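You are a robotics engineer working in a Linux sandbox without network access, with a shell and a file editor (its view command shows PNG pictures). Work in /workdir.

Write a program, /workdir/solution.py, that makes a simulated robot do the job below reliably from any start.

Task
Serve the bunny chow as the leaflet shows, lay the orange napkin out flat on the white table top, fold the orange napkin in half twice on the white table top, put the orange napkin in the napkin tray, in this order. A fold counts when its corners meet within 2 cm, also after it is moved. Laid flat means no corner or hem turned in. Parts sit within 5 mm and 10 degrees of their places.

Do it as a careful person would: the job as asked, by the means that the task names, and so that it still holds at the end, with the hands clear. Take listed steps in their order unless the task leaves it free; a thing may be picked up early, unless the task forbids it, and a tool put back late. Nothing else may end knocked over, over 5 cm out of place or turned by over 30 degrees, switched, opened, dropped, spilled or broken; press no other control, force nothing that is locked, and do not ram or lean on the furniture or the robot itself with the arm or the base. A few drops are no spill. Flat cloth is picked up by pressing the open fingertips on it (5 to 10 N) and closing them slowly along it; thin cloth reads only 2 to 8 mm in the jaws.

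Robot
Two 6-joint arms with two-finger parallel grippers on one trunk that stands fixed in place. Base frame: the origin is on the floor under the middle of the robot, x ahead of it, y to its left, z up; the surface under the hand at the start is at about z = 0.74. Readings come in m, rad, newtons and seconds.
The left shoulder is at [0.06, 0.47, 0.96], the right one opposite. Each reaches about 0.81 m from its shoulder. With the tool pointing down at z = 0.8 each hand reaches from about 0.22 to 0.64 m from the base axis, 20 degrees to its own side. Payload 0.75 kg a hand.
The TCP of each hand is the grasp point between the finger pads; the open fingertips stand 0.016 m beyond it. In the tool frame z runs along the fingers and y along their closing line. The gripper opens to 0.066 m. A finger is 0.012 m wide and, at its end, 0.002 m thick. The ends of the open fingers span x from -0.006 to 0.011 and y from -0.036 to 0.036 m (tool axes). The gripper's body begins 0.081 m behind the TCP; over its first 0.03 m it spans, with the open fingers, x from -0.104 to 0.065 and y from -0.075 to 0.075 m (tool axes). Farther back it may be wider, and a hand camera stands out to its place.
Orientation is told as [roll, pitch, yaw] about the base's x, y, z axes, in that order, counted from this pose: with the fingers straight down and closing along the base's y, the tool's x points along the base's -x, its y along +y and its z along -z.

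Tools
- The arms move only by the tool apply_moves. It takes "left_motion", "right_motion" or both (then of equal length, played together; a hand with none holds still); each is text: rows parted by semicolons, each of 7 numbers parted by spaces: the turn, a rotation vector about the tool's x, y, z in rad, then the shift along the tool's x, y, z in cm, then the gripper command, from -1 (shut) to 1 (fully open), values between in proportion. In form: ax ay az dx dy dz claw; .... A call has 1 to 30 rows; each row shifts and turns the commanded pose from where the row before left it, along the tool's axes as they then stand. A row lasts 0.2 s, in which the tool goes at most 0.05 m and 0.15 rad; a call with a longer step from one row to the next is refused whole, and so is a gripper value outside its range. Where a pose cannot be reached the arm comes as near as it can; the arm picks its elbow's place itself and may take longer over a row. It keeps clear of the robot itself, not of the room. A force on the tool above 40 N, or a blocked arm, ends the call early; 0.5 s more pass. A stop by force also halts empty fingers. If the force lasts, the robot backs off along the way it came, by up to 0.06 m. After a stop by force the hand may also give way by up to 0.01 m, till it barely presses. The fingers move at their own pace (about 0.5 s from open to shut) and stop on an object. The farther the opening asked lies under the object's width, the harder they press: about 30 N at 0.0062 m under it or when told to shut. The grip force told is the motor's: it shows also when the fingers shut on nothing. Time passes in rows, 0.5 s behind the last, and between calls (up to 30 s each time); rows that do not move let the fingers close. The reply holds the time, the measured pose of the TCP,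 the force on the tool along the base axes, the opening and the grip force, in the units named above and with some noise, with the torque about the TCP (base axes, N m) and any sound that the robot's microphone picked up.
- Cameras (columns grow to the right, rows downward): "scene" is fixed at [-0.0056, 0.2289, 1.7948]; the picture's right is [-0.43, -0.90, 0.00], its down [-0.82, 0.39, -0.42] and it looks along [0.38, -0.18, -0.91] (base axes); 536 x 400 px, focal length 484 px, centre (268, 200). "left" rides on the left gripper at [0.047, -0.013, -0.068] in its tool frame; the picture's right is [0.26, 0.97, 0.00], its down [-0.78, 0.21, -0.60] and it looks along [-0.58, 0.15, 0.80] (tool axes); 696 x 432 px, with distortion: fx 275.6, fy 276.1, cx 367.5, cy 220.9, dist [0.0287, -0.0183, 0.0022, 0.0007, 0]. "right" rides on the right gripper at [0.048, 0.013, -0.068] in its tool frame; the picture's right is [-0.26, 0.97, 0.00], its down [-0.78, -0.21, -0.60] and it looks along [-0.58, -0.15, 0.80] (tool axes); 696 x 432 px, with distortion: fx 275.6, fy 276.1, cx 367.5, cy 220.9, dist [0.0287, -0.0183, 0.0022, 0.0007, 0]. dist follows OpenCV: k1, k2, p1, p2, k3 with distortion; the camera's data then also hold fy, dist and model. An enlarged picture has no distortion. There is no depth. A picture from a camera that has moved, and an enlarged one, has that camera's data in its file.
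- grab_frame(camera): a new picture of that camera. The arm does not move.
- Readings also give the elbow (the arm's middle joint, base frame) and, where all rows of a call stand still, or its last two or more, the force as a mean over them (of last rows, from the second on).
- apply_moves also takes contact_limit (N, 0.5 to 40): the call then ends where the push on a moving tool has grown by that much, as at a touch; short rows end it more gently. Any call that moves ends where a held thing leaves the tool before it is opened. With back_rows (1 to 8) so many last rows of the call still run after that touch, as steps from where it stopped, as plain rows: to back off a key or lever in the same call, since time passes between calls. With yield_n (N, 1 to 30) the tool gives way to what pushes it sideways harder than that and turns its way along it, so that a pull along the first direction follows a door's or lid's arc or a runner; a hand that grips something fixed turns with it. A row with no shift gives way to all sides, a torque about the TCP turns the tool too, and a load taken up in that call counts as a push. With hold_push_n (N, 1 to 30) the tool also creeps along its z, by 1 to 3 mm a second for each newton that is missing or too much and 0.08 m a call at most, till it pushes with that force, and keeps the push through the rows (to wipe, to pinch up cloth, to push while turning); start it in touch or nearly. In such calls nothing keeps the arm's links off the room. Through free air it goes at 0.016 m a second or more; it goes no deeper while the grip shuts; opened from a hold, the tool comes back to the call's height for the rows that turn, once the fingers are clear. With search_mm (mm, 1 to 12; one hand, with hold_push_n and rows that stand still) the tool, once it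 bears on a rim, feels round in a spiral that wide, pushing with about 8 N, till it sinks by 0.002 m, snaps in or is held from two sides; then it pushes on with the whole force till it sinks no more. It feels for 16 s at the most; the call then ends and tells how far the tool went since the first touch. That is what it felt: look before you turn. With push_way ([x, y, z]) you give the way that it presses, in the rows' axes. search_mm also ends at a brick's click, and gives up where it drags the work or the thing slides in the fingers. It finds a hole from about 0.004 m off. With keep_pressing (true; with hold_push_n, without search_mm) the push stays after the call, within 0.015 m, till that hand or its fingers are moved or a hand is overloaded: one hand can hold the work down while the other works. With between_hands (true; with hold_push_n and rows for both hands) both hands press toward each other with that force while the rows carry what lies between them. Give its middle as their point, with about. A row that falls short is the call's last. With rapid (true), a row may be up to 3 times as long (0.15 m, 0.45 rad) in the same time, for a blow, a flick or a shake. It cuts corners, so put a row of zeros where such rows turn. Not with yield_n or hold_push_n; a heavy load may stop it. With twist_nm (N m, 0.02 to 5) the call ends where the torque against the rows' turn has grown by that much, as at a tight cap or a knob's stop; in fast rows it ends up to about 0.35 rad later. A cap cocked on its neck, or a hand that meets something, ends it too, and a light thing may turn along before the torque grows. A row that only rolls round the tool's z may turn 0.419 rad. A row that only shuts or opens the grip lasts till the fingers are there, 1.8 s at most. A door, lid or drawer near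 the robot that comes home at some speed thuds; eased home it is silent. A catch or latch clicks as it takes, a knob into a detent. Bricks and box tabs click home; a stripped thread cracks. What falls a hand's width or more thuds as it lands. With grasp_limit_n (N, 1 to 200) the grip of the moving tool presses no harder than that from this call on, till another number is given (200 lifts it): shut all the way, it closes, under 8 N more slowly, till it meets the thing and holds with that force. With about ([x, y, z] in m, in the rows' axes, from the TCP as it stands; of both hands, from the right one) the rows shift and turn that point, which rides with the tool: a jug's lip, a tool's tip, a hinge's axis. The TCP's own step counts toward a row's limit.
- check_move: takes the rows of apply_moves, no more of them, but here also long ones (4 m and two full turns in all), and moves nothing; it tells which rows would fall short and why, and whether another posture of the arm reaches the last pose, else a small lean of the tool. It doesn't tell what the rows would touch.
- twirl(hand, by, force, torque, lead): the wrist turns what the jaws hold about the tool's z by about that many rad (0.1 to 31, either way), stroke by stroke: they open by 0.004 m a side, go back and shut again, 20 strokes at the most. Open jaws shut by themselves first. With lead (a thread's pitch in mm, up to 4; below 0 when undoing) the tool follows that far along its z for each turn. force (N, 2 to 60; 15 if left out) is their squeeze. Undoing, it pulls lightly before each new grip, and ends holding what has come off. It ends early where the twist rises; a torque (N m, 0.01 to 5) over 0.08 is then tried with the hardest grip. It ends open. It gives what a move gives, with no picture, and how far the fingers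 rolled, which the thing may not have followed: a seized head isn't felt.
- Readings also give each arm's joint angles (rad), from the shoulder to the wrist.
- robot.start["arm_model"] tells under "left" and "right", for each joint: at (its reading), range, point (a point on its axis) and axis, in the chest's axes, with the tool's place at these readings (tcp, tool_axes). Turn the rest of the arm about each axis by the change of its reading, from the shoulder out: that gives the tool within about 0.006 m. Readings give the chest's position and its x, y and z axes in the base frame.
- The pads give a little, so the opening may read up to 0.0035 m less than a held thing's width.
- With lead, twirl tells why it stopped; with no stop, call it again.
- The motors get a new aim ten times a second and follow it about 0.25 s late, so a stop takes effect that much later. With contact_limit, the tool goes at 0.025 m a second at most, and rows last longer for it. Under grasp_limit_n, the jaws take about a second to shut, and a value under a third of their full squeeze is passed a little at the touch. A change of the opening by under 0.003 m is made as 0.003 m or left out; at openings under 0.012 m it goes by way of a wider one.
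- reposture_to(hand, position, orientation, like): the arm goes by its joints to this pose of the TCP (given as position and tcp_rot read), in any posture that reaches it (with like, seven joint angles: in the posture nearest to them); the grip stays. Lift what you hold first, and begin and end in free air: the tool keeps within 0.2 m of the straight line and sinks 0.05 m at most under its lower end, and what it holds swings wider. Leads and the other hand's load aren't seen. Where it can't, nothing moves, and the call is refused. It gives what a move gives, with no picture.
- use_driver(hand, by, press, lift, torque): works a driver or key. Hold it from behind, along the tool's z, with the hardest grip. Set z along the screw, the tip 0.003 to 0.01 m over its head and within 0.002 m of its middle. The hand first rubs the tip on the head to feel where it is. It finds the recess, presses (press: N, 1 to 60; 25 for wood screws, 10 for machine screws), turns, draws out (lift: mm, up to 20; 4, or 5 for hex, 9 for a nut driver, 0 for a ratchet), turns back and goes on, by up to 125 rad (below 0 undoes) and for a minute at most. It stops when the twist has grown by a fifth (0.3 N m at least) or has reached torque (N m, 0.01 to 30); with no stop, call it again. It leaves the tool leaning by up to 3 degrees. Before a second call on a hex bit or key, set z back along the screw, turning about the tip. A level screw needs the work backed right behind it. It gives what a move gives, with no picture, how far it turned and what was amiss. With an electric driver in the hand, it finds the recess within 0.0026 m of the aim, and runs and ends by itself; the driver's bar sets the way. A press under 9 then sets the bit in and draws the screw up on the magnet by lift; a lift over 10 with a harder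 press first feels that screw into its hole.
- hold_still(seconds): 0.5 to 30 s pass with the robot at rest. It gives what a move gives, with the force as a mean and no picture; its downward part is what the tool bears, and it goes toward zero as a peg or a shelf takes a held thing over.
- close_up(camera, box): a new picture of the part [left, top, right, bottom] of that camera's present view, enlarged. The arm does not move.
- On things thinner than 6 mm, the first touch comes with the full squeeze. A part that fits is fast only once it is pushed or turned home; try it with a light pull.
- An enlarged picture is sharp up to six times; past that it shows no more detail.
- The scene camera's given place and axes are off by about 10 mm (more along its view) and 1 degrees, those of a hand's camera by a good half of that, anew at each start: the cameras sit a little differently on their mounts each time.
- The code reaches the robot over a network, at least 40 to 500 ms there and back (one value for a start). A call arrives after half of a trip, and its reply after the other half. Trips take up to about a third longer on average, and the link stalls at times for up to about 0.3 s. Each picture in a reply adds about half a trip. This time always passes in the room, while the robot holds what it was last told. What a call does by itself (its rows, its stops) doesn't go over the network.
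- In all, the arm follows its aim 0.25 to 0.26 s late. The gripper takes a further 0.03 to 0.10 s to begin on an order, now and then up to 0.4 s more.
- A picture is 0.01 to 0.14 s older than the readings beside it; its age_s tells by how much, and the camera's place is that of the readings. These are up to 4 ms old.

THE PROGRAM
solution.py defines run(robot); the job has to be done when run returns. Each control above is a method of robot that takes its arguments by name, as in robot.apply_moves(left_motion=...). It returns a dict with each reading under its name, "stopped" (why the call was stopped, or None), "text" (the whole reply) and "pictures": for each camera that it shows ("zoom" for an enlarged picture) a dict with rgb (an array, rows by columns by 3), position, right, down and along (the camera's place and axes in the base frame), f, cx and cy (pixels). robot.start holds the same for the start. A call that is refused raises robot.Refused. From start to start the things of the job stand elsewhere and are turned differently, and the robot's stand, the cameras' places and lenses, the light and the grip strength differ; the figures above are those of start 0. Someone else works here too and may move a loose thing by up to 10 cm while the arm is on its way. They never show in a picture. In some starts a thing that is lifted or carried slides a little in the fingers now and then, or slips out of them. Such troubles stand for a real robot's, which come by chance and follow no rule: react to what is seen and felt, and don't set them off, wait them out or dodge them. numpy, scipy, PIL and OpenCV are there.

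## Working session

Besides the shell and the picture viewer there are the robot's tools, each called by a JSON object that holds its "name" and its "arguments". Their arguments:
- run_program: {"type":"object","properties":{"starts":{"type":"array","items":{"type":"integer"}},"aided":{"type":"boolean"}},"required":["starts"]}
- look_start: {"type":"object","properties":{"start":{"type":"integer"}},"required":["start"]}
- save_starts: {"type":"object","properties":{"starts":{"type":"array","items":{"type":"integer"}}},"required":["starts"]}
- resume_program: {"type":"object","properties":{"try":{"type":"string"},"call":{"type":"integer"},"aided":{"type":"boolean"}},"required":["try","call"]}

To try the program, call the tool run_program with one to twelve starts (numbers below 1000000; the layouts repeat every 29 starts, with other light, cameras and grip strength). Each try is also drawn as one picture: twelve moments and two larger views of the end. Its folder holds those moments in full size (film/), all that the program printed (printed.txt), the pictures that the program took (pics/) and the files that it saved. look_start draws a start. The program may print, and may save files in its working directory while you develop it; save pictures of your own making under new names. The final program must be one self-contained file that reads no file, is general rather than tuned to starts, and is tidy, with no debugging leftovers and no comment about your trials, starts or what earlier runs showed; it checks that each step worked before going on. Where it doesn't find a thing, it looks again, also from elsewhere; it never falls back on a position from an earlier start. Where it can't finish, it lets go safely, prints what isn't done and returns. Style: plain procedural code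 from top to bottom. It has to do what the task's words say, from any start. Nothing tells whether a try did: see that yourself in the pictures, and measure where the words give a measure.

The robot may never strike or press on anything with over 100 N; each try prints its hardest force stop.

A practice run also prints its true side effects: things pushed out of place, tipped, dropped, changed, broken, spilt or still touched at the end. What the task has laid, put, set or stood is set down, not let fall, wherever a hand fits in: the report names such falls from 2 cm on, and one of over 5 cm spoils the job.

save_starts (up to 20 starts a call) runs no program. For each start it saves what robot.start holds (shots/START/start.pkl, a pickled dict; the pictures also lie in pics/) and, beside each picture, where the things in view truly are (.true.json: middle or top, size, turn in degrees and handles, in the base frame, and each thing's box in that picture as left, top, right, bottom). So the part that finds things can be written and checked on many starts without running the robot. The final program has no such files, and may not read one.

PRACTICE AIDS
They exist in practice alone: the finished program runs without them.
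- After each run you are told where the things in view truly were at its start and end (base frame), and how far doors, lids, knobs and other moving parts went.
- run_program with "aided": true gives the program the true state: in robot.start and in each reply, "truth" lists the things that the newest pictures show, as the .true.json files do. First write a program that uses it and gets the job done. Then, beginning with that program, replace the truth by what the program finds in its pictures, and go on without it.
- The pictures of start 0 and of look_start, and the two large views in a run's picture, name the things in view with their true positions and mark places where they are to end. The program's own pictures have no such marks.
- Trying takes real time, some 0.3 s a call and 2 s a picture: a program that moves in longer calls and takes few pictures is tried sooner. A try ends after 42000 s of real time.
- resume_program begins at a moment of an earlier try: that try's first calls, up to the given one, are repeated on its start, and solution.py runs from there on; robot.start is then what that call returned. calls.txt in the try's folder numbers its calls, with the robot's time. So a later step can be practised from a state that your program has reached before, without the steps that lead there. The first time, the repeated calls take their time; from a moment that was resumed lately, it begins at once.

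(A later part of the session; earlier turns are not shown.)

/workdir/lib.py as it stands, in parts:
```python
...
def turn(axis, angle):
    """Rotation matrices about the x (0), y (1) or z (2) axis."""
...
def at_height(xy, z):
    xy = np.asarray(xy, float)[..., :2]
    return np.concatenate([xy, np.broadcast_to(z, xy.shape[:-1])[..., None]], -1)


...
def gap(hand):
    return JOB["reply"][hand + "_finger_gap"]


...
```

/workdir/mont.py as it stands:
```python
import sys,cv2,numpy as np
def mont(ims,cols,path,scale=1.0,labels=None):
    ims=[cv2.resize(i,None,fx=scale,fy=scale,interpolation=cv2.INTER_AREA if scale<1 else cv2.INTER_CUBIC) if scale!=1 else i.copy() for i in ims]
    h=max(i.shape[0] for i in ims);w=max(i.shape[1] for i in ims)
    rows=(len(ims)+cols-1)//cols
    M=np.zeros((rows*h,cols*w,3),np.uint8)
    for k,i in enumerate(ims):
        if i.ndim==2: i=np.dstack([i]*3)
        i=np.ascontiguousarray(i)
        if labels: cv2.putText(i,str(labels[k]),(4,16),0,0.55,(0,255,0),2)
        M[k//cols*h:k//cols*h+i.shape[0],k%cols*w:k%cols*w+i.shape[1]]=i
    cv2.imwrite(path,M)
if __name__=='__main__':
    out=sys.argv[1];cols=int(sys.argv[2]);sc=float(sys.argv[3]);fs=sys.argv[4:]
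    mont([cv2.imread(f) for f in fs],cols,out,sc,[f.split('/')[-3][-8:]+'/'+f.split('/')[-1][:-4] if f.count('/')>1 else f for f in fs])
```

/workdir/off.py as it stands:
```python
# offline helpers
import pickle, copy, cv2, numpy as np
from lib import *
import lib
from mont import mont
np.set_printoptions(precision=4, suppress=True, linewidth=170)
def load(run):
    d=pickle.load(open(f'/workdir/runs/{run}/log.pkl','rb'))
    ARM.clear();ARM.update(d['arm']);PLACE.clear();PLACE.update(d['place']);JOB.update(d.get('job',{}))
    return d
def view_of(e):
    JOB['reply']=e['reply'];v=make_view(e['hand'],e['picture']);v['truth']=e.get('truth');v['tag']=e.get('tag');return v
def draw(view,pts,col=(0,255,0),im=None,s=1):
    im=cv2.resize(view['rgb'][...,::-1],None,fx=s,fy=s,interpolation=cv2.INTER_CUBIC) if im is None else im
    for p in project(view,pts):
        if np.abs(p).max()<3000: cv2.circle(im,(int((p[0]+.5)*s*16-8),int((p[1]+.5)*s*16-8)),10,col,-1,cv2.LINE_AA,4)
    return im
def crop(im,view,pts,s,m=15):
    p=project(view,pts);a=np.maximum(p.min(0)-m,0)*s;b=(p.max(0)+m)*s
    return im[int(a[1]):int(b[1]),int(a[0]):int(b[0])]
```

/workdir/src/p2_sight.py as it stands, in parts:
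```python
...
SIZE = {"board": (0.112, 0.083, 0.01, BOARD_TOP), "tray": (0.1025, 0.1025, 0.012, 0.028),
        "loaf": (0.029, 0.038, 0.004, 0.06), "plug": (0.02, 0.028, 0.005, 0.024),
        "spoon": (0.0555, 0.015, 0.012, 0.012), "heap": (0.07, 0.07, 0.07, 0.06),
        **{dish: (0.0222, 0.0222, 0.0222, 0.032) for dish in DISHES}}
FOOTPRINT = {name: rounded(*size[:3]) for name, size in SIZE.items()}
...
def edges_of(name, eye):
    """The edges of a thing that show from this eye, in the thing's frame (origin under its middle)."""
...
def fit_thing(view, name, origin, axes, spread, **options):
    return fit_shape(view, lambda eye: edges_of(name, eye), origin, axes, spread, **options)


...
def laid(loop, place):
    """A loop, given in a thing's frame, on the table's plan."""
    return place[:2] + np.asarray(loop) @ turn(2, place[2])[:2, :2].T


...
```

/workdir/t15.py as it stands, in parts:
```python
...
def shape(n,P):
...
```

{"name": "run_program", "arguments": {"starts": [1,6,7,15,27,14], "aided": true}}

```text
start 1: the program ran to its end; ended at 304 s after 171 calls; force stops 0; side effects: none; picture: runs/049_start1/film.png
truly, at the start (base frame, m): serving board middle [0.341, -0.168, 0.748], turned -96.0 degrees; curry-filled loaf middle [0.492, -0.443, 0.77], turned 79.0 degrees; bread plug middle [0.586, 0.037, 0.752], turned -86.0 degrees; sambal spoon middle [0.469, -0.121, 0.746], turned 88.0 degrees; carrot sambal dish middle [0.535, -0.325, 0.756], turned -18.0 degrees; chutney dish middle [0.553, -0.059, 0.756], turned -13.0 degrees; raita dish middle [0.334, -0.352, 0.756], turned 115.0 degrees; orange napkin middle [0.475, 0.188, 0.755], its own corners [[0.447, 0.202, 0.74], [0.418, 0.111, 0.76], [0.496, 0.051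, 0.741], [0.566, 0.292, 0.741]], 38% lying open; white table top top [0.556, 0.04, 0.74], turned -90.0 degrees; tray top [0.38, 0.401, 0.745], turned -88.0 degrees; leaflet middle [0.769, -0.151, 0.873], turned -91.0 degrees; napkin tray middle [0.38, 0.401, 0.754], turned -88.0 degrees
truly, at the end (base frame, m): serving board middle [0.334, -0.162, 0.748], turned -93.0 degrees; curry-filled loaf middle [0.336, -0.097, 0.779], turned -93.0 degrees; bread plug middle [0.337, -0.096, 0.812], turned -93.0 degrees; sambal spoon middle [0.469, -0.121, 0.746], turned 88.0 degrees; carrot sambal dish middle [0.535, -0.325, 0.756], turned -18.0 degrees; chutney dish middle [0.553, -0.059, 0.756], turned -13.0 degrees; raita dish middle [0.334, -0.352, 0.756], turned 115.0 degrees; orange napkin middle [0.475, 0.188, 0.755], its own corners [[0.447, 0.202, 0.74], [0.418, 0.111, 0.76], [0.496, 0.051, 0.741], [0.566, 0.292, 0.741]], 38% lying open; white table top top [0.556, 0.04, 0.74], turned -90.0 degrees; tray top [0.38, 0.401, 0.745], turned -88.0 degrees; napkin tray middle [0.38, 0.401, 0.754], turned -88.0 degrees; leaflet middle [0.769, -0.151, 0.873], turned -91.0 degrees
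edge 0.22300000000000011 {'name': 'white table top', 'top': [0.556, 0.04, 0.74], 'size': [1.3, 0.64], 'yaw': -90.0}
checkpoint survey call 50 time 75.8
   grip loaf right [ 0.    0.    0.04  0.   -0.   -1.57  0.06] 0.049 5.6 [-1.  -1.2 -2.3]
   held loaf 91 0.68 [-2.5 -2.9 -1.4] [-0.4 -3.5  0.4]
   aim [-0.  -3.1 -1.3 -7.3 60.3  6. ] None
   held loaf 88 0.66 [-0.2 -0.1  0.1] [ 0.1 -0.1  0. ]
   aim [ 0.1 -0.   0.1  1.2  2.6  0.4] (57, 1.0)
   pressed [ 0.4 -0.6 -0.8] 3.1   wiggled [-0.7 -1.1 -2.4] 0.5
   seen [ 1.  -2.1] yaw 0.2 high -1.0 tilt 0.5 share 0.85 True
   TRUE loaf [ 0.7 -0.6] yaw 0 tilt 0 [0.749, 0.809]
loaf True 152.0
   grip plug left [ 0.    0.    0.01 -0.12 -0.8  -1.57  0.04] 0.035 6.2 [ 1.1 -0.2 -0.4]
   held plug 20 0.29 [-3.3 -2.1  0.3] [ 1.5 -3.2  1.7]
   aim [ 2.5  0.6  0.  -0.   0.   1.7] (48, 0.79)
   pressed [-0.2  0.5 -5.2] 2.1   wiggled [-1.  -0.4 -7.5] 0.9
   TRUE plug [-2.1 -0.5] yaw 0 tilt 0 [0.8, 0.824]
plug False 302.3
checkpoint served call 171 time 302.3

start 6: the program ran to its end; ended at 658 s after 494 calls; force stops 0; side effects: bc loaf is still touched; bc plug is still touched; picture: runs/049_start6/film.png
truly, at the start (base frame, m): serving board middle [0.414, -0.07, 0.748], turned 92.0 degrees; curry-filled loaf middle [0.53, -0.282, 0.77], turned -60.0 degrees; bread plug middle [0.368, -0.308, 0.752], turned -123.0 degrees; sambal spoon middle [0.584, 0.023, 0.746], turned -19.0 degrees; carrot sambal dish middle [0.627, -0.193, 0.756], turned 151.0 degrees; chutney dish middle [0.568, -0.091, 0.756], turned -96.0 degrees; raita dish middle [0.609, -0.384, 0.756], turned -33.0 degrees; orange napkin middle [0.559, 0.23, 0.759], its own corners [[0.536, 0.255, 0.74], [0.564, 0.155, 0.746], [0.599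, 0.095, 0.741], [0.62, 0.304, 0.741]], 29% lying open; white table top top [0.606, 0.09, 0.74], turned -90.0 degrees; tray top [0.493, 0.513, 0.745], turned -94.0 degrees
truly, at the end (base frame, m): serving board middle [0.406, -0.083, 0.748], turned 91.0 degrees; curry-filled loaf middle [0.248, -0.419, 0.832], turned 99.0 degrees; bread plug middle [0.254, -0.418, 0.87], turned 99.0 degrees; sambal spoon middle [0.584, 0.023, 0.746], turned -19.0 degrees; carrot sambal dish middle [0.627, -0.193, 0.756], turned 151.0 degrees; chutney dish middle [0.568, -0.091, 0.756], turned -96.0 degrees; raita dish middle [0.609, -0.384, 0.756], turned -33.0 degrees; orange napkin middle [0.559, 0.23, 0.759], its own corners [[0.536, 0.255, 0.74], [0.564, 0.155, 0.746], [0.599, 0.095, 0.741], [0.62, 0.304, 0.741]], 29% lying open; white table top top [0.606, 0.09, 0.74], turned -90.0 degrees; tray top [0.493, 0.513, 0.745], turned -94.0 degrees; napkin tray middle [0.493, 0.513, 0.754], turned -94.0 degrees
 wiggled [-1.5 -0.2 -1.5] 2.7
   seen [-1.5 -3.4] yaw 0.2 high 2.7 tilt 5.3 share 0.85 True
   TRUE loaf [-1.1 -0.7] yaw 0 tilt 5 [0.749, 0.816]
loaf True 173.8
   grip plug right [ 0.    0.    0.01  0.   -0.    1.57  0.04] 0.0337 4.6 [-0.9 -0.4  1.6]
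   held plug 49 0.62 [1.5 2.2 1.6] [-1.1 -0.3 -1.1]
   aim [ -1.7   1.8   1.6 -20.1   5.6 -18.9] None
   held plug 35 0.44 [0.2 0.2 0.3] [0.4 0.5 0.6]
   aim [-0.1  0.3  0.3  6.3 -8.   9.8] (132, 0.92)
   pressed [0.4 0.8 1.6] 5.2   wiggled [-0.2 -1.8 -3.3] 0.1
   seen [-3.4 -3.2] yaw -0.8 high 16.0 tilt 4.4 share 0.70 False
   TRUE plug [-2.   0.3] yaw 0 tilt 6 [0.801, 0.83]
   grip plug right [ 0.    0.    0.01  0.   -0.    1.57  0.04] 0.0 21.6 [ 0.6 -0.2  2.9]
   grip plug right [ 0.    0.    0.01  0.   -0.    1.57  0.04] 0.0337 5.1 [-0.4 -1.  -1.6]
   held plug 43 0.54 [4.7 1.9 1.6] [-0.8  2.5 -1. ]
   aim [ -8.4   0.7   1.8 -12.7 -43.  -22.3] (68, 0.89)
   pressed [0.3 0.3 1.7] 2.6   wiggled [-0.1 -0.3 -1.1] 1.4
   seen [-3.9  1.8] yaw 0.4 high 4.4 tilt 0.7 share 0.50 True
   TRUE plug [-0.9  4.3] yaw 0 tilt 0 [0.8, 0.824]
   grip plug right [ 0.    0.    0.01  0.   -0.    1.57  0.04] 0.0335 5.0 [-0.8  0.6 -2.8]
   held plug 43 0.54 [1.  3.5 3.4] [ 1.2 -1.6  1.2]
   aim [-1.8  3.7  3.2 22.2 28.5 20.7] None
   held plug 34 0.42 [-0.2 -1.6  2.7] [-0.4  3.7 -2.4]
   aim [  1.7  -3.6   2.9 -10.1 -65.1 -35.6] (39, 0.61)
   pressed [2.3 1.5 2.2] 4.6   wiggled [ 2.  -0.7 -0.3] 2.0
   seen [-4.5  1. ] yaw -0.3 high 8.2 tilt 2.3 share 0.53 True
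   TRUE plug [-0.9  4.3] yaw 0 tilt 0 [0.8, 0.824]
   grip plug right [ 0.    0.    0.01  0.   -0.    1.57  0.04] 0.0333 5.4 [-2.2  1.2 -2.9]
   held plug 36 0.45 [ 5.3  4.5 -1.3] [ 0.6  0.  -0. ]
   aim [-5.3  4.4 -1.6  9.7 -0.9 -0.7] None
   held plug 40 0.5 [-2.7 -2.4  3.6] [-0.5  3.  -1.7]
   aim [  3.9  -4.4   4.  -10.1 -52.3 -23.2] (45, 0.69)
   pressed [1.1 1.4 1.7] 4.2   wiggled [ 1.7 -0.6 -0.6] 2.4
   seen [-4.5  1.1] yaw -0.3 high 6.8 tilt 2.0 share 0.54 True
   TRUE plug [-3.   3.2] yaw 0 tilt 0 [0.8, 0.824]
   grip plug right [ 0.    0.    0.01  0.   -0.    1.57  0.04] 0.0337 4.9 [-1.4  0.7 -3.2]
   held plug 29 0.37 [3.5 0.4 2.3] [-0.   0.1 -0.1]
   aim [0. 0. 0. 0. 0. 0.] None
   held plug 34 0.42 [4.1 2.4 2.2] [-0.9  1.  -2.2]
   aim [ -4.    2.4   2.  -17.8 -17.8 -38.4] (126, 0.88)
   pressed [-1.6 -2.4 -7.5] 1.2   wiggled [ -4.4  -2.3 -10.1] -1.9
   TRUE plug [-316.3  159.7] yaw 1 tilt 5 [0.861, 0.89]
plug False 657.6
checkpoint served call 494 time 657.6

start 7: the program ran to its end; ended at 321 s after 179 calls; force stops 0; side effects: none; picture: runs/049_start7/film.png
truly, at the start (base frame, m): serving board middle [0.313, -0.077, 0.748], turned -88.0 degrees; curry-filled loaf middle [0.487, -0.305, 0.77], turned 133.0 degrees; bread plug middle [0.468, -0.171, 0.752], turned 114.0 degrees; sambal spoon middle [0.52, 0.07, 0.746], turned -166.0 degrees; carrot sambal dish middle [0.25, -0.242, 0.756], turned 104.0 degrees; chutney dish middle [0.539, -0.024, 0.756], turned 35.0 degrees; raita dish middle [0.341, -0.259, 0.756], turned -174.0 degrees; orange napkin middle [0.385, 0.293, 0.76], its own corners [[0.371, 0.318, 0.741], [0.307, 0.247, 0.74], [0.361, 0.182, 0.741], [0.507, 0.354, 0.741]], 33% lying open; white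 table top top [0.506, 0.14, 0.74], turned -90.0 degrees; tray top [0.343, 0.558, 0.745], turned -71.0 degrees; leaflet middle [0.715, -0.024, 0.873], turned -91.0 degrees; napkin tray middle [0.343, 0.558, 0.754], turned -71.0 degrees
truly, at the end (base frame, m): serving board middle [0.314, -0.076, 0.748], turned -88.0 degrees; curry-filled loaf middle [0.312, -0.014, 0.779], turned -88.0 degrees; bread plug middle [0.311, -0.016, 0.812], turned -88.0 degrees; sambal spoon middle [0.52, 0.07, 0.746], turned -166.0 degrees; carrot sambal dish middle [0.25, -0.242, 0.756], turned 104.0 degrees; chutney dish middle [0.539, -0.024, 0.756], turned 35.0 degrees; orange napkin middle [0.385, 0.293, 0.76], its own corners [[0.371, 0.318, 0.741], [0.307, 0.247, 0.74], [0.361, 0.182, 0.741], [0.507, 0.354, 0.741]], 33% lying open; white table top top [0.506, 0.14, 0.74], turned -90.0 degrees; tray top [0.343, 0.558, 0.745], turned -71.0 degrees; leaflet middle [0.715, -0.024, 0.873], turned -91.0 degrees; napkin tray middle [0.343, 0.558, 0.754], turned -71.0 degrees
edge 0.17500000000000007 {'name': 'white table top', 'top': [0.506, 0.14, 0.74], 'size': [1.3, 0.64], 'yaw': -90.0}
checkpoint survey call 54 time 81.9
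   grip loaf right [ 0.    0.    0.04  0.   -0.   -1.57  0.06] 0.0483 6.7 [-0.3  0.6 -0.7]
   held loaf 75 0.62 [-0.7  3.5 -0.4] [ 0.2 -0.9  0.1]
   aim [-0.1  3.6 -0.5  3.9 16.4  2.5] None
   held loaf 75 0.62 [-0.2  0.   0.1] [-0.1 -0.2 -0.1]
   aim [ 0.1 -0.   0.1 -1.1  3.4 -0.9] None
   held loaf 78 0.64 [ 0.3  0.  -0.2] [0.  0.3 0.1]
   aim [-0.1  0.1 -0.2  0.3 -4.8  1. ] None
   pressed [1.1 1.  5.7] 7.2   wiggled [0.4 0.2 2.3] 4.1
   seen [ 1.1 -1.5] yaw -0.1 high -0.5 tilt 0.4 share 0.87 True
   TRUE loaf [ 1.9 -0.8] yaw 0 tilt 0 [0.749, 0.809]
loaf True 192.4
   grip plug right [ 0.    0.    0.01  0.   -0.   -1.57  0.04] 0.0352 5.0 [-0.2 -1.5 -2.7]
   held plug 41 0.51 [-2.4 -1.9  2.8] [ 0.  -1.5  0.4]
   aim [ 2.5 -1.6  2.9  0.1 26.5  5.3] (59, 0.92)
   pressed [-0.4  0.1  2.6] 7.1   wiggled [ 0.1 -1.8 -1.5] 6.4
   seen [ 2.8 -0.9] yaw -0.4 high 5.8 tilt 2.4 share 0.55 True
   TRUE plug [ 3.9 -0.9] yaw 0 tilt 0 [0.8, 0.824]
plug False 319.3
checkpoint served call 179 time 319.3

start 15: the program ran to its end; ended at 300 s after 211 calls; force stops 0; side effects: none; picture: runs/049_start15/film.png
truly, at the start (base frame, m): serving board middle [0.242, -0.133, 0.748], turned -95.0 degrees; curry-filled loaf middle [0.384, -0.33, 0.77], turned 20.0 degrees; bread plug middle [0.472, -0.054, 0.752], turned 124.0 degrees; sambal spoon middle [0.485, -0.126, 0.746], turned -9.0 degrees; carrot sambal dish middle [0.313, 0.066, 0.756], turned -69.0 degrees; chutney dish middle [0.495, -0.273, 0.756], turned -47.0 degrees; raita dish middle [0.248, -0.334, 0.756], turned -85.0 degrees; orange napkin middle [0.367, 0.181, 0.759], its own corners [[0.347, 0.209, 0.74], [0.293, 0.14, 0.757], [0.372, 0.046, 0.741], [0.456, 0.261, 0.741]], 32%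 lying open; white table top top [0.456, 0.09, 0.74], turned -90.0 degrees; tray top [0.355, 0.514, 0.745], turned -108.0 degrees; napkin tray middle [0.355, 0.514, 0.754], turned -108.0 degrees; leaflet middle [0.669, -0.075, 0.873], turned -89.0 degrees
truly, at the end (base frame, m): serving board middle [0.277, -0.131, 0.748], turned -93.0 degrees; curry-filled loaf middle [0.279, -0.066, 0.779], turned -93.0 degrees; bread plug middle [0.277, -0.067, 0.812], turned -92.0 degrees; sambal spoon middle [0.485, -0.126, 0.746], turned -9.0 degrees; carrot sambal dish middle [0.313, 0.066, 0.756], turned -69.0 degrees; chutney dish middle [0.495, -0.273, 0.756], turned -47.0 degrees; raita dish middle [0.248, -0.334, 0.756], turned -85.0 degrees; orange napkin middle [0.367, 0.181, 0.759], its own corners [[0.347, 0.209, 0.74], [0.293, 0.14, 0.757], [0.372, 0.046, 0.741], [0.456, 0.261, 0.741]], 32% lying open; white table top top [0.456, 0.09, 0.74], turned -90.0 degrees; tray top [0.355, 0.514, 0.745], turned -108.0 degrees; leaflet middle [0.669, -0.075, 0.873], turned -89.0 degrees; napkin tray middle [0.355, 0.514, 0.754], turned -108.0 degrees
edge 0.19000000000000009 {'name': 'white table top', 'top': [0.456, 0.09, 0.74], 'size': [1.3, 0.64], 'yaw': -90.0}
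checkpoint survey call 51 time 68.4
   board grip 0.0235 0.042
   board [0.0394 0.0003 0.0233]
   grip loaf right [ 0.    0.    0.04  0.   -0.    1.57  0.06] 0.0502 6.0 [ 0.2 -0.6 -1.3]
   held loaf 120 0.71 [-0.9 -4.   9.9] [0.9 1.7 0.3]
   aim [ -2.3   3.    9.9  15.6 -29.9   4.2] (169, 0.85)
   pressed [ 0.1 -0.3  0.9] 8.8   wiggled [-0.7 -2.3 -1.6] 6.6
   seen [ 0.4 -5.3] yaw 0.2 high 3.2 tilt 4.8 share 0.65 True
   TRUE loaf [ 0.1 -3.3] yaw 0 tilt 6 [0.749, 0.816]
   grip loaf right [ 0.    0.    0.04  0.   -0.    1.57  0.06] 0.0502 6.9 [-0.2  0.5 -0.9]
   held loaf 91 0.55 [-1.3 -3.3 -1.9] [-0.3 -0.7 -0.4]
   aim [-0.8  0.9 -1.9 -5.3 11.7 -4.8] (156, 0.83)
   pressed [ 0.3 -1.5  2.4] 9.0   wiggled [-0.9  0.4  0.3] 5.0
   seen [ 1.7 -7. ] yaw 0.1 high 3.5 tilt 5.0 share 0.64 True
   TRUE loaf [ 1.1 -4.3] yaw 0 tilt 6 [0.749, 0.816]
   grip loaf right [ 0.    0.    0.04  0.   -0.    1.57  0.06] 0.0502 6.6 [-0.5 -1.4 -1.9]
   held loaf 91 0.55 [-1.7 -3.4 -2. ] [-0.3 -0.5 -0.1]
   aim [-1.9 -0.4 -2.1 -5.1  8.6 -0.7] (153, 0.82)
   pressed [ 1.1 -0.5  2.4] 9.1   wiggled [ 1.8 -1.2 -0.2] 4.8
   seen [1.5 0.6] yaw 0.1 high -0.4 tilt 0.4 share 0.70 True
   TRUE loaf [ 0.9 -0.3] yaw 0 tilt 0 [0.749, 0.809]
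loaf True 194.2
   grip plug right [ 0.    0.    0.01  0.   -0.2  -1.57  0.04] 0.034 5.0 [3.3 0.6 0.1]
   held plug 47 0.63 [ 1.7  2.4 -2.5] [-0.6 -2.9  0.8]
   aim [ -4.3   4.   -2.4 -13.3  50.1  12.5] (59, 0.79)
   pressed [0.3 0.5 2.2] 8.7   wiggled [-0.7 -2.6 -1.4] 4.8
   seen [1.  3.8] yaw 0.2 high 11.6 tilt 1.1 share 0.55 False
   TRUE plug [ 0.1 -3.3] yaw 1 tilt 0 [0.8, 0.824]
plug False 299.0
checkpoint served call 211 time 299.0

start 27: the program ran to its end; ended at 741 s after 477 calls; force stops 3, the hardest at 74 N; side effects: none; picture: runs/049_start27/film.png
truly, at the start (base frame, m): serving board middle [0.277, -0.242, 0.748], turned -4.0 degrees; curry-filled loaf middle [0.487, -0.217, 0.77], turned 123.0 degrees; bread plug middle [0.509, -0.446, 0.752], turned -103.0 degrees; sambal spoon middle [0.379, -0.064, 0.746], turned -22.0 degrees; carrot sambal dish middle [0.319, -0.546, 0.756], turned 45.0 degrees; chutney dish middle [0.412, -0.399, 0.756], turned 138.0 degrees; raita dish middle [0.326, -0.409, 0.756], turned 163.0 degrees; orange napkin middle [0.408, 0.132, 0.759], its own corners [[0.385, 0.148, 0.74], [0.348, 0.087, 0.767], [0.454, 0.004, 0.741], [0.475, 0.211, 0.741]], 30% lying open; white table top top [0.456, -0.01, 0.74], turned -90.0 degrees; tray top [0.362, 0.382, 0.745], turned -80.0 degrees; leaflet middle [0.662, -0.172, 0.873], turned -92.0 degrees; napkin tray middle [0.362, 0.382, 0.754], turned -80.0 degrees
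truly, at the end (base frame, m): serving board middle [0.298, -0.244, 0.748], turned -3.0 degrees; curry-filled loaf middle [0.616, -0.355, 0.77], turned 74.0 degrees; bread plug middle [0.225, -0.243, 0.761], turned -178.0 degrees; sambal spoon middle [0.379, -0.064, 0.746], turned -22.0 degrees; carrot sambal dish middle [0.319, -0.546, 0.756], turned 45.0 degrees; chutney dish middle [0.412, -0.399, 0.756], turned 138.0 degrees; raita dish middle [0.326, -0.409, 0.756], turned 163.0 degrees; orange napkin middle [0.408, 0.132, 0.759], its own corners [[0.385, 0.148, 0.74], [0.348, 0.087, 0.767], [0.454, 0.004, 0.741], [0.475, 0.211, 0.741]], 30% lying open; white table top top [0.456, -0.01, 0.74], turned -90.0 degrees; tray top [0.362, 0.382, 0.745], turned -80.0 degrees; napkin tray middle [0.362, 0.382, 0.754], turned -80.0 degrees; leaflet middle [0.691, -0.107, 0.873], turned -89.0 degrees
1]
   aim [ 4.3  2.1  8.7 11.4  5.4 -3.1] (85, 0.79)
   pressed [1.2 0.8 1.6] 7.8   wiggled [-1.9 -0.6  0.2] 7.0
   seen [ 0.2 -1.4] yaw 0.2 high 2.0 tilt 1.3 share 0.76 True
   TRUE loaf [ 1.9 -0.2] yaw 1 tilt 5 [0.749, 0.816]
loaf True 133.6
   grip plug right [ 0.    0.    0.01  0.   -0.   -1.57  0.04] 0.0339 5.4 [-0.7 -0.7 -1.3]
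   held plug 43 0.55 [ 5.   4.2 -3.5] [ 0.4 -0.2  0.6]
   aim [-4.5 -4.9 -3.6  7.8  3.4 10.7] None
   held plug 43 0.54 [ 4.4  1.6 -4.1] [-0.  -0.1 -0.5]
   aim [ 0.6 -3.2 -4.1 -0.7  1.1  8.9] (45, 0.57)
   pressed [0.7 0.8 2.1] 2.8   wiggled [-0.7  0.5  0.3] 1.4
   TRUE plug [  88.2 -194. ] yaw -84 tilt 1 [0.867, 0.892]
   [276] stop: stopped in row 7 (right hand): the force on the tool passed its limit at 65 N (the readings are from after the stop); the commanded pose is now the measured one [('stopped in row 7 (right hand)', 'the force on the tool passed its limit at 65 N (the readings are from after the stop); the commanded pose is now the measured one')]
   [311] stop: stopped in row 7 (right hand): the force on the tool passed its limit at 62 N (the readings are from after the stop); the commanded pose is now the measured one [('stopped in row 7 (right hand)', 'the force on the tool passed its limit at 62 N (the readings are from after the stop); the commanded pose is now the measured one')]
   [411] stop: None [('right hand out of reach, approached as far as the arm can', 'row 10 (row 10: the arm is stretched; short by 0.01 m and 0.07 rad)')]
   [413] stop: stopped in row 17 (right hand): the force on the tool passed its limit at 74 N (the readings are from after the stop); the commanded pose is now the measured one [('stopped in row 17 (right hand)', 'the force on the tool passed its limit at 74 N (the readings are from after the stop); the commanded pose is now the measured one')]
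   [436] stop: None [('right hand out of reach, approached as far as the arm can', 'row 9 (row 9: joint 5 at its end (1 is at the shoulder); short by 0.012 m and 0.035 rad)')]
   grip plug right [ 0.    0.    0.01  0.   -0.    1.57  0.04] 0.0339 4.6 [-0.8 -0.4 -2.3]
   held plug 47 0.63 [-0.2 -3.3  3. ] [ 0.6  0.7 -0.5]
   aim [ -3.1  -0.3   3.1   9.9 -13.   -8.1] None
   held plug 42 0.55 [ 0.6 -0.2 -0.6] [0.1 0.5 0.4]
   aim [-0.1  0.5 -0.6  0.8 -8.2  7.6] (100, 0.93)
   pressed [-2.9 -3.7 -7.8] -1.1   wiggled [-5.6 -6.1 -9.4] -2.1
   TRUE plug [-9.  -2.8] yaw 5 tilt 180 [0.749, 0.773]
plug False 740.8
checkpoint served call 477 time 740.8

start 14: the program ran to its end; ended at 212 s after 174 calls; force stops 0; side effects: none; picture: runs/049_start14/film.png
truly, at the start (base frame, m): serving board middle [0.342, -0.11, 0.748], turned -89.0 degrees; curry-filled loaf middle [0.513, -0.287, 0.77], turned -31.0 degrees; bread plug middle [0.606, -0.083, 0.752], turned 174.0 degrees; sambal spoon middle [0.574, 0.01, 0.746], turned -164.0 degrees; carrot sambal dish middle [0.433, -0.435, 0.756], turned -149.0 degrees; chutney dish middle [0.612, -0.211, 0.756], turned -106.0 degrees; raita dish middle [0.633, -0.367, 0.756], turned -51.0 degrees; orange napkin middle [0.487, 0.172, 0.758], its own corners [[0.466, 0.178, 0.74], [0.434, 0.091, 0.757], [0.5, 0.05, 0.741], [0.572, 0.255, 0.741]], 31% lying open; white table top top [0.556, 0.04, 0.74], turned -90.0 degrees; tray top [0.516, 0.475, 0.745], turned -113.0 degrees
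truly, at the end (base frame, m): serving board middle [0.339, -0.115, 0.748], turned -88.0 degrees; curry-filled loaf middle [0.335, -0.053, 0.779], turned 92.0 degrees; bread plug middle [0.336, -0.053, 0.812], turned -90.0 degrees; sambal spoon middle [0.574, 0.01, 0.746], turned -164.0 degrees; carrot sambal dish middle [0.433, -0.435, 0.756], turned -149.0 degrees; chutney dish middle [0.612, -0.211, 0.756], turned -106.0 degrees; raita dish middle [0.633, -0.367, 0.756], turned -51.0 degrees; orange napkin middle [0.487, 0.172, 0.758], its own corners [[0.466, 0.178, 0.74], [0.434, 0.091, 0.757], [0.5, 0.05, 0.741], [0.572, 0.255, 0.741]], 31% lying open; white table top top [0.556, 0.04, 0.74], turned -90.0 degrees; tray top [0.516, 0.475, 0.745], turned -113.0 degrees; napkin tray middle [0.516, 0.475, 0.754], turned -113.0 degrees; leaflet middle [0.765, -0.085, 0.873], turned -92.0 degrees
edge 0.23200000000000012 {'name': 'white table top', 'top': [0.556, 0.04, 0.74], 'size': [1.3, 0.64], 'yaw': -90.0}
checkpoint survey call 46 time 48.7
   grip loaf right [ 0.    0.    0.04  0.   -0.    1.57  0.06] 0.0503 5.4 [-0.3 -0.3 -0.9]
   held loaf 101 0.59 [ 0.2 -1.4 10.7] [-1.   2.9  0.1]
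   aim [ -2.7   1.6  10.6 -17.2 -51.    2.1] (139, 0.87)
   pressed [-0.8 -1.5 -1.7] 8.2   wiggled [-1.9 -1.6 -3.4] 6.5
   seen [1.  2.8] yaw 0.2 high 3.0 tilt 6.2 share 0.70 True
   TRUE loaf [ 1.9 -0.8] yaw 0 tilt 5 [0.749, 0.816]
   grip loaf right [ 0.    0.    0.04  0.   -0.    1.57  0.06] 0.0495 7.1 [ 1.1 -0.6 -1.9]
   held loaf 72 0.55 [-1.2 -1.6  8.9] [-0.3 -1.5  0.2]
   aim [-2.2 -3.   8.8 -4.9 26.9 10. ] (141, 0.9)
   pressed [-1.2 -0.7  3.1] 8.0   wiggled [-3.8 -2.5 -1.6] 6.8
   seen [0.9 1.1] yaw 0.2 high -0.2 tilt 0.9 share 0.80 True
   TRUE loaf [1.  1.2] yaw 1 tilt 0 [0.749, 0.809]
loaf True 117.6
   grip plug right [0.   0.   0.01 0.12 0.5  1.57 0.04] 0.0365 4.5 [ 1.7  0.5 -0.3]
   held plug 37 0.59 [ 0.6  3.5 -5.2] [-0.1 -0.   0.3]
   aim [-2.  -2.9 -5.2  0.9 -0.4  5.2] None
   held plug 39 0.62 [-0.5 -1.3  3. ] [-0.  -0.8  0.3]
   aim [ 1.2  0.9  3.1  3.1 13.1  8. ] (153, 0.99)
   pressed [-0.  -2.   1.8] 2.6   wiggled [-1.1 -1.1 -1.1] 2.1
   seen [2.8 0.6] yaw -1.4 high 14.1 tilt 6.4 share 0.58 False
   TRUE plug [ 1.9 -0.8] yaw -2 tilt 0 [0.8, 0.824]
plug False 211.5
checkpoint served call 174 time 211.5
```

```bash
cd /workdir && cat > t19.py <<'E'
from off import *
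import sys
NM={'loaf':'curry-filled loaf','plug':'bread plug'}
ims=[]
for run,n,k in (('049_start1','loaf',0),('049_start15','loaf',0),('049_start14','loaf',0),('049_start1','plug',0),('049_start15','plug',0),('049_start27','plug',0)):
    d=load(run);L=[e for e in d['log'] if e['tag']==n]
    first=[i for i,e in enumerate(L) if e['reply'][e['hand']+'_finger_gap']<.06][k];e=L[first];v=view_of(e)
    t=e['truth'][NM[n]];b=e['truth']['serving board'];off=e['place']['board'][:2]-b['centre'][:2]
    o=np.r_[t['centre'][:2]+off,t['centre'][2]-SIZE[n][3]/2];A=turn(2,np.radians(t['yaw']))
    tip,tool=v['tool'];print(run,n,t['tilt'],'in tool',(tool.T@(o-tip)*1e3).round(1),v['gap'],off)
    f=fit_thing(v,n,o,A,[0.005, 0.005, 0.004, 0.05, 0.05, 0.06],reaches=(14,8,4,3));print('  fit',f['met'],round(f['share'],2),(tool.T@(f['origin']-tip)*1e3).round(1))
    E=edges_of(n,f['axes'].T@(v['eye']-f['origin']));P=f['origin']+E[:,:3]@f['axes'].T
    v['rgb']=np.clip(v['rgb']*1.3,0,255).astype(np.uint8)
    im=draw(v,P,s=2);c=crop(im,v,P,2,25);ims.append(cv2.resize(c,(int(c.shape[1]*400/c.shape[0]),400)))
mont(ims,3,'v/a.png')
E
python3 t19.py
```

```text
049_start1 loaf 3 in tool [ 2.5  0.2 35. ] 0.049 [-0.0027  0.0017]
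  fit 61 0.48 [-1.4 -2.  35.3]
049_start15 loaf 2 in tool [-0.8  0.8 37.4] 0.0502 [0.0076 0.0021]
  fit 94 0.57 [-0.4 -4.2 37.9]
049_start14 loaf 3 in tool [-0.1  2.3 38.8] 0.049 [ 0.003  -0.0018]
  fit 82 0.56 [ 1.1  3.7 39.1]
049_start1 plug 2 in tool [ 8.6 -0.2  8.5] 0.0339 [-0.0036  0.0021]
  fit 22 0.33 [ 7.4 -1.3  9.3]
049_start15 plug 4 in tool [ 7.6  0.1 10.8] 0.034 [0.0074 0.0017]
  fit 35 0.47 [ 5.3  2.1 11.6]
049_start27 plug 3 in tool [ 1.1  0.2 13.5] 0.0339 [ 0.0012 -0.0013]
  fit 37 0.49 [ 1.6  3.2 12. ]
```

View /workdir/v/a.png

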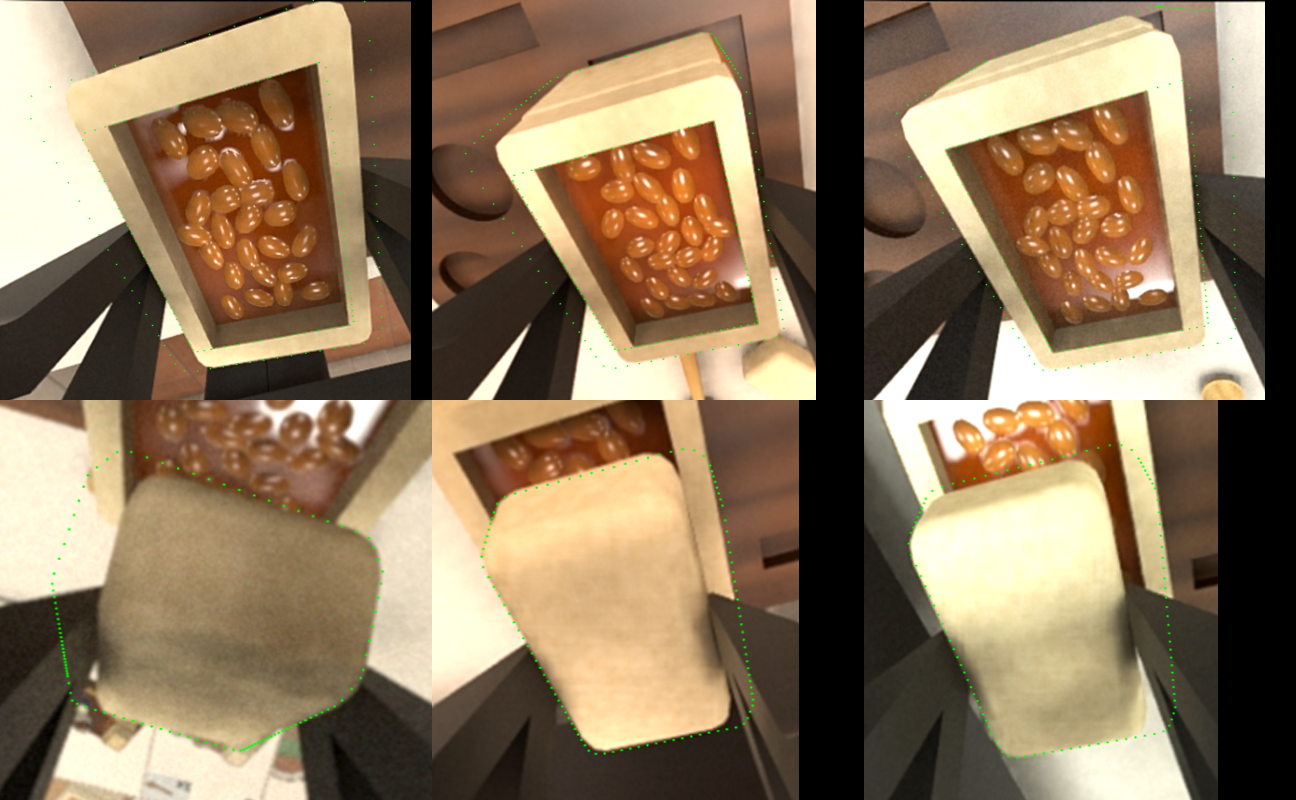

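```bash
cd /workdir && cat > t20.py <<'E'
from off import *
NM={'loaf':'curry-filled loaf','plug':'bread plug'}
ims=[]
for run in ('049_start1','049_start15','049_start14','049_start6'):
    d=load(run);L=[e for e in d['log'] if e['tag']=='plug' and 'plug' in e['level'] and e['level']['plug']>.03][:2]
    for e in L:
        v=view_of(e);t=e['truth'][NM['plug']];o=np.r_[e['place']['loaf'][:2],.8]
        P=o+at_height(laid(FOOTPRINT['loaf'],np.r_[0,0,e['place']['loaf'][2]]),.02)
        im=cv2.resize(v['rgb'][...,::-1],None,fx=3,fy=3,interpolation=cv2.INTER_CUBIC);c=crop(im,v,P,3,30);ims.append(cv2.resize(c,(int(c.shape[1]*300/c.shape[0]),300)))
mont(ims,4,'v/a.png')
E
python3 t20.py
```

```text
(no output)
```

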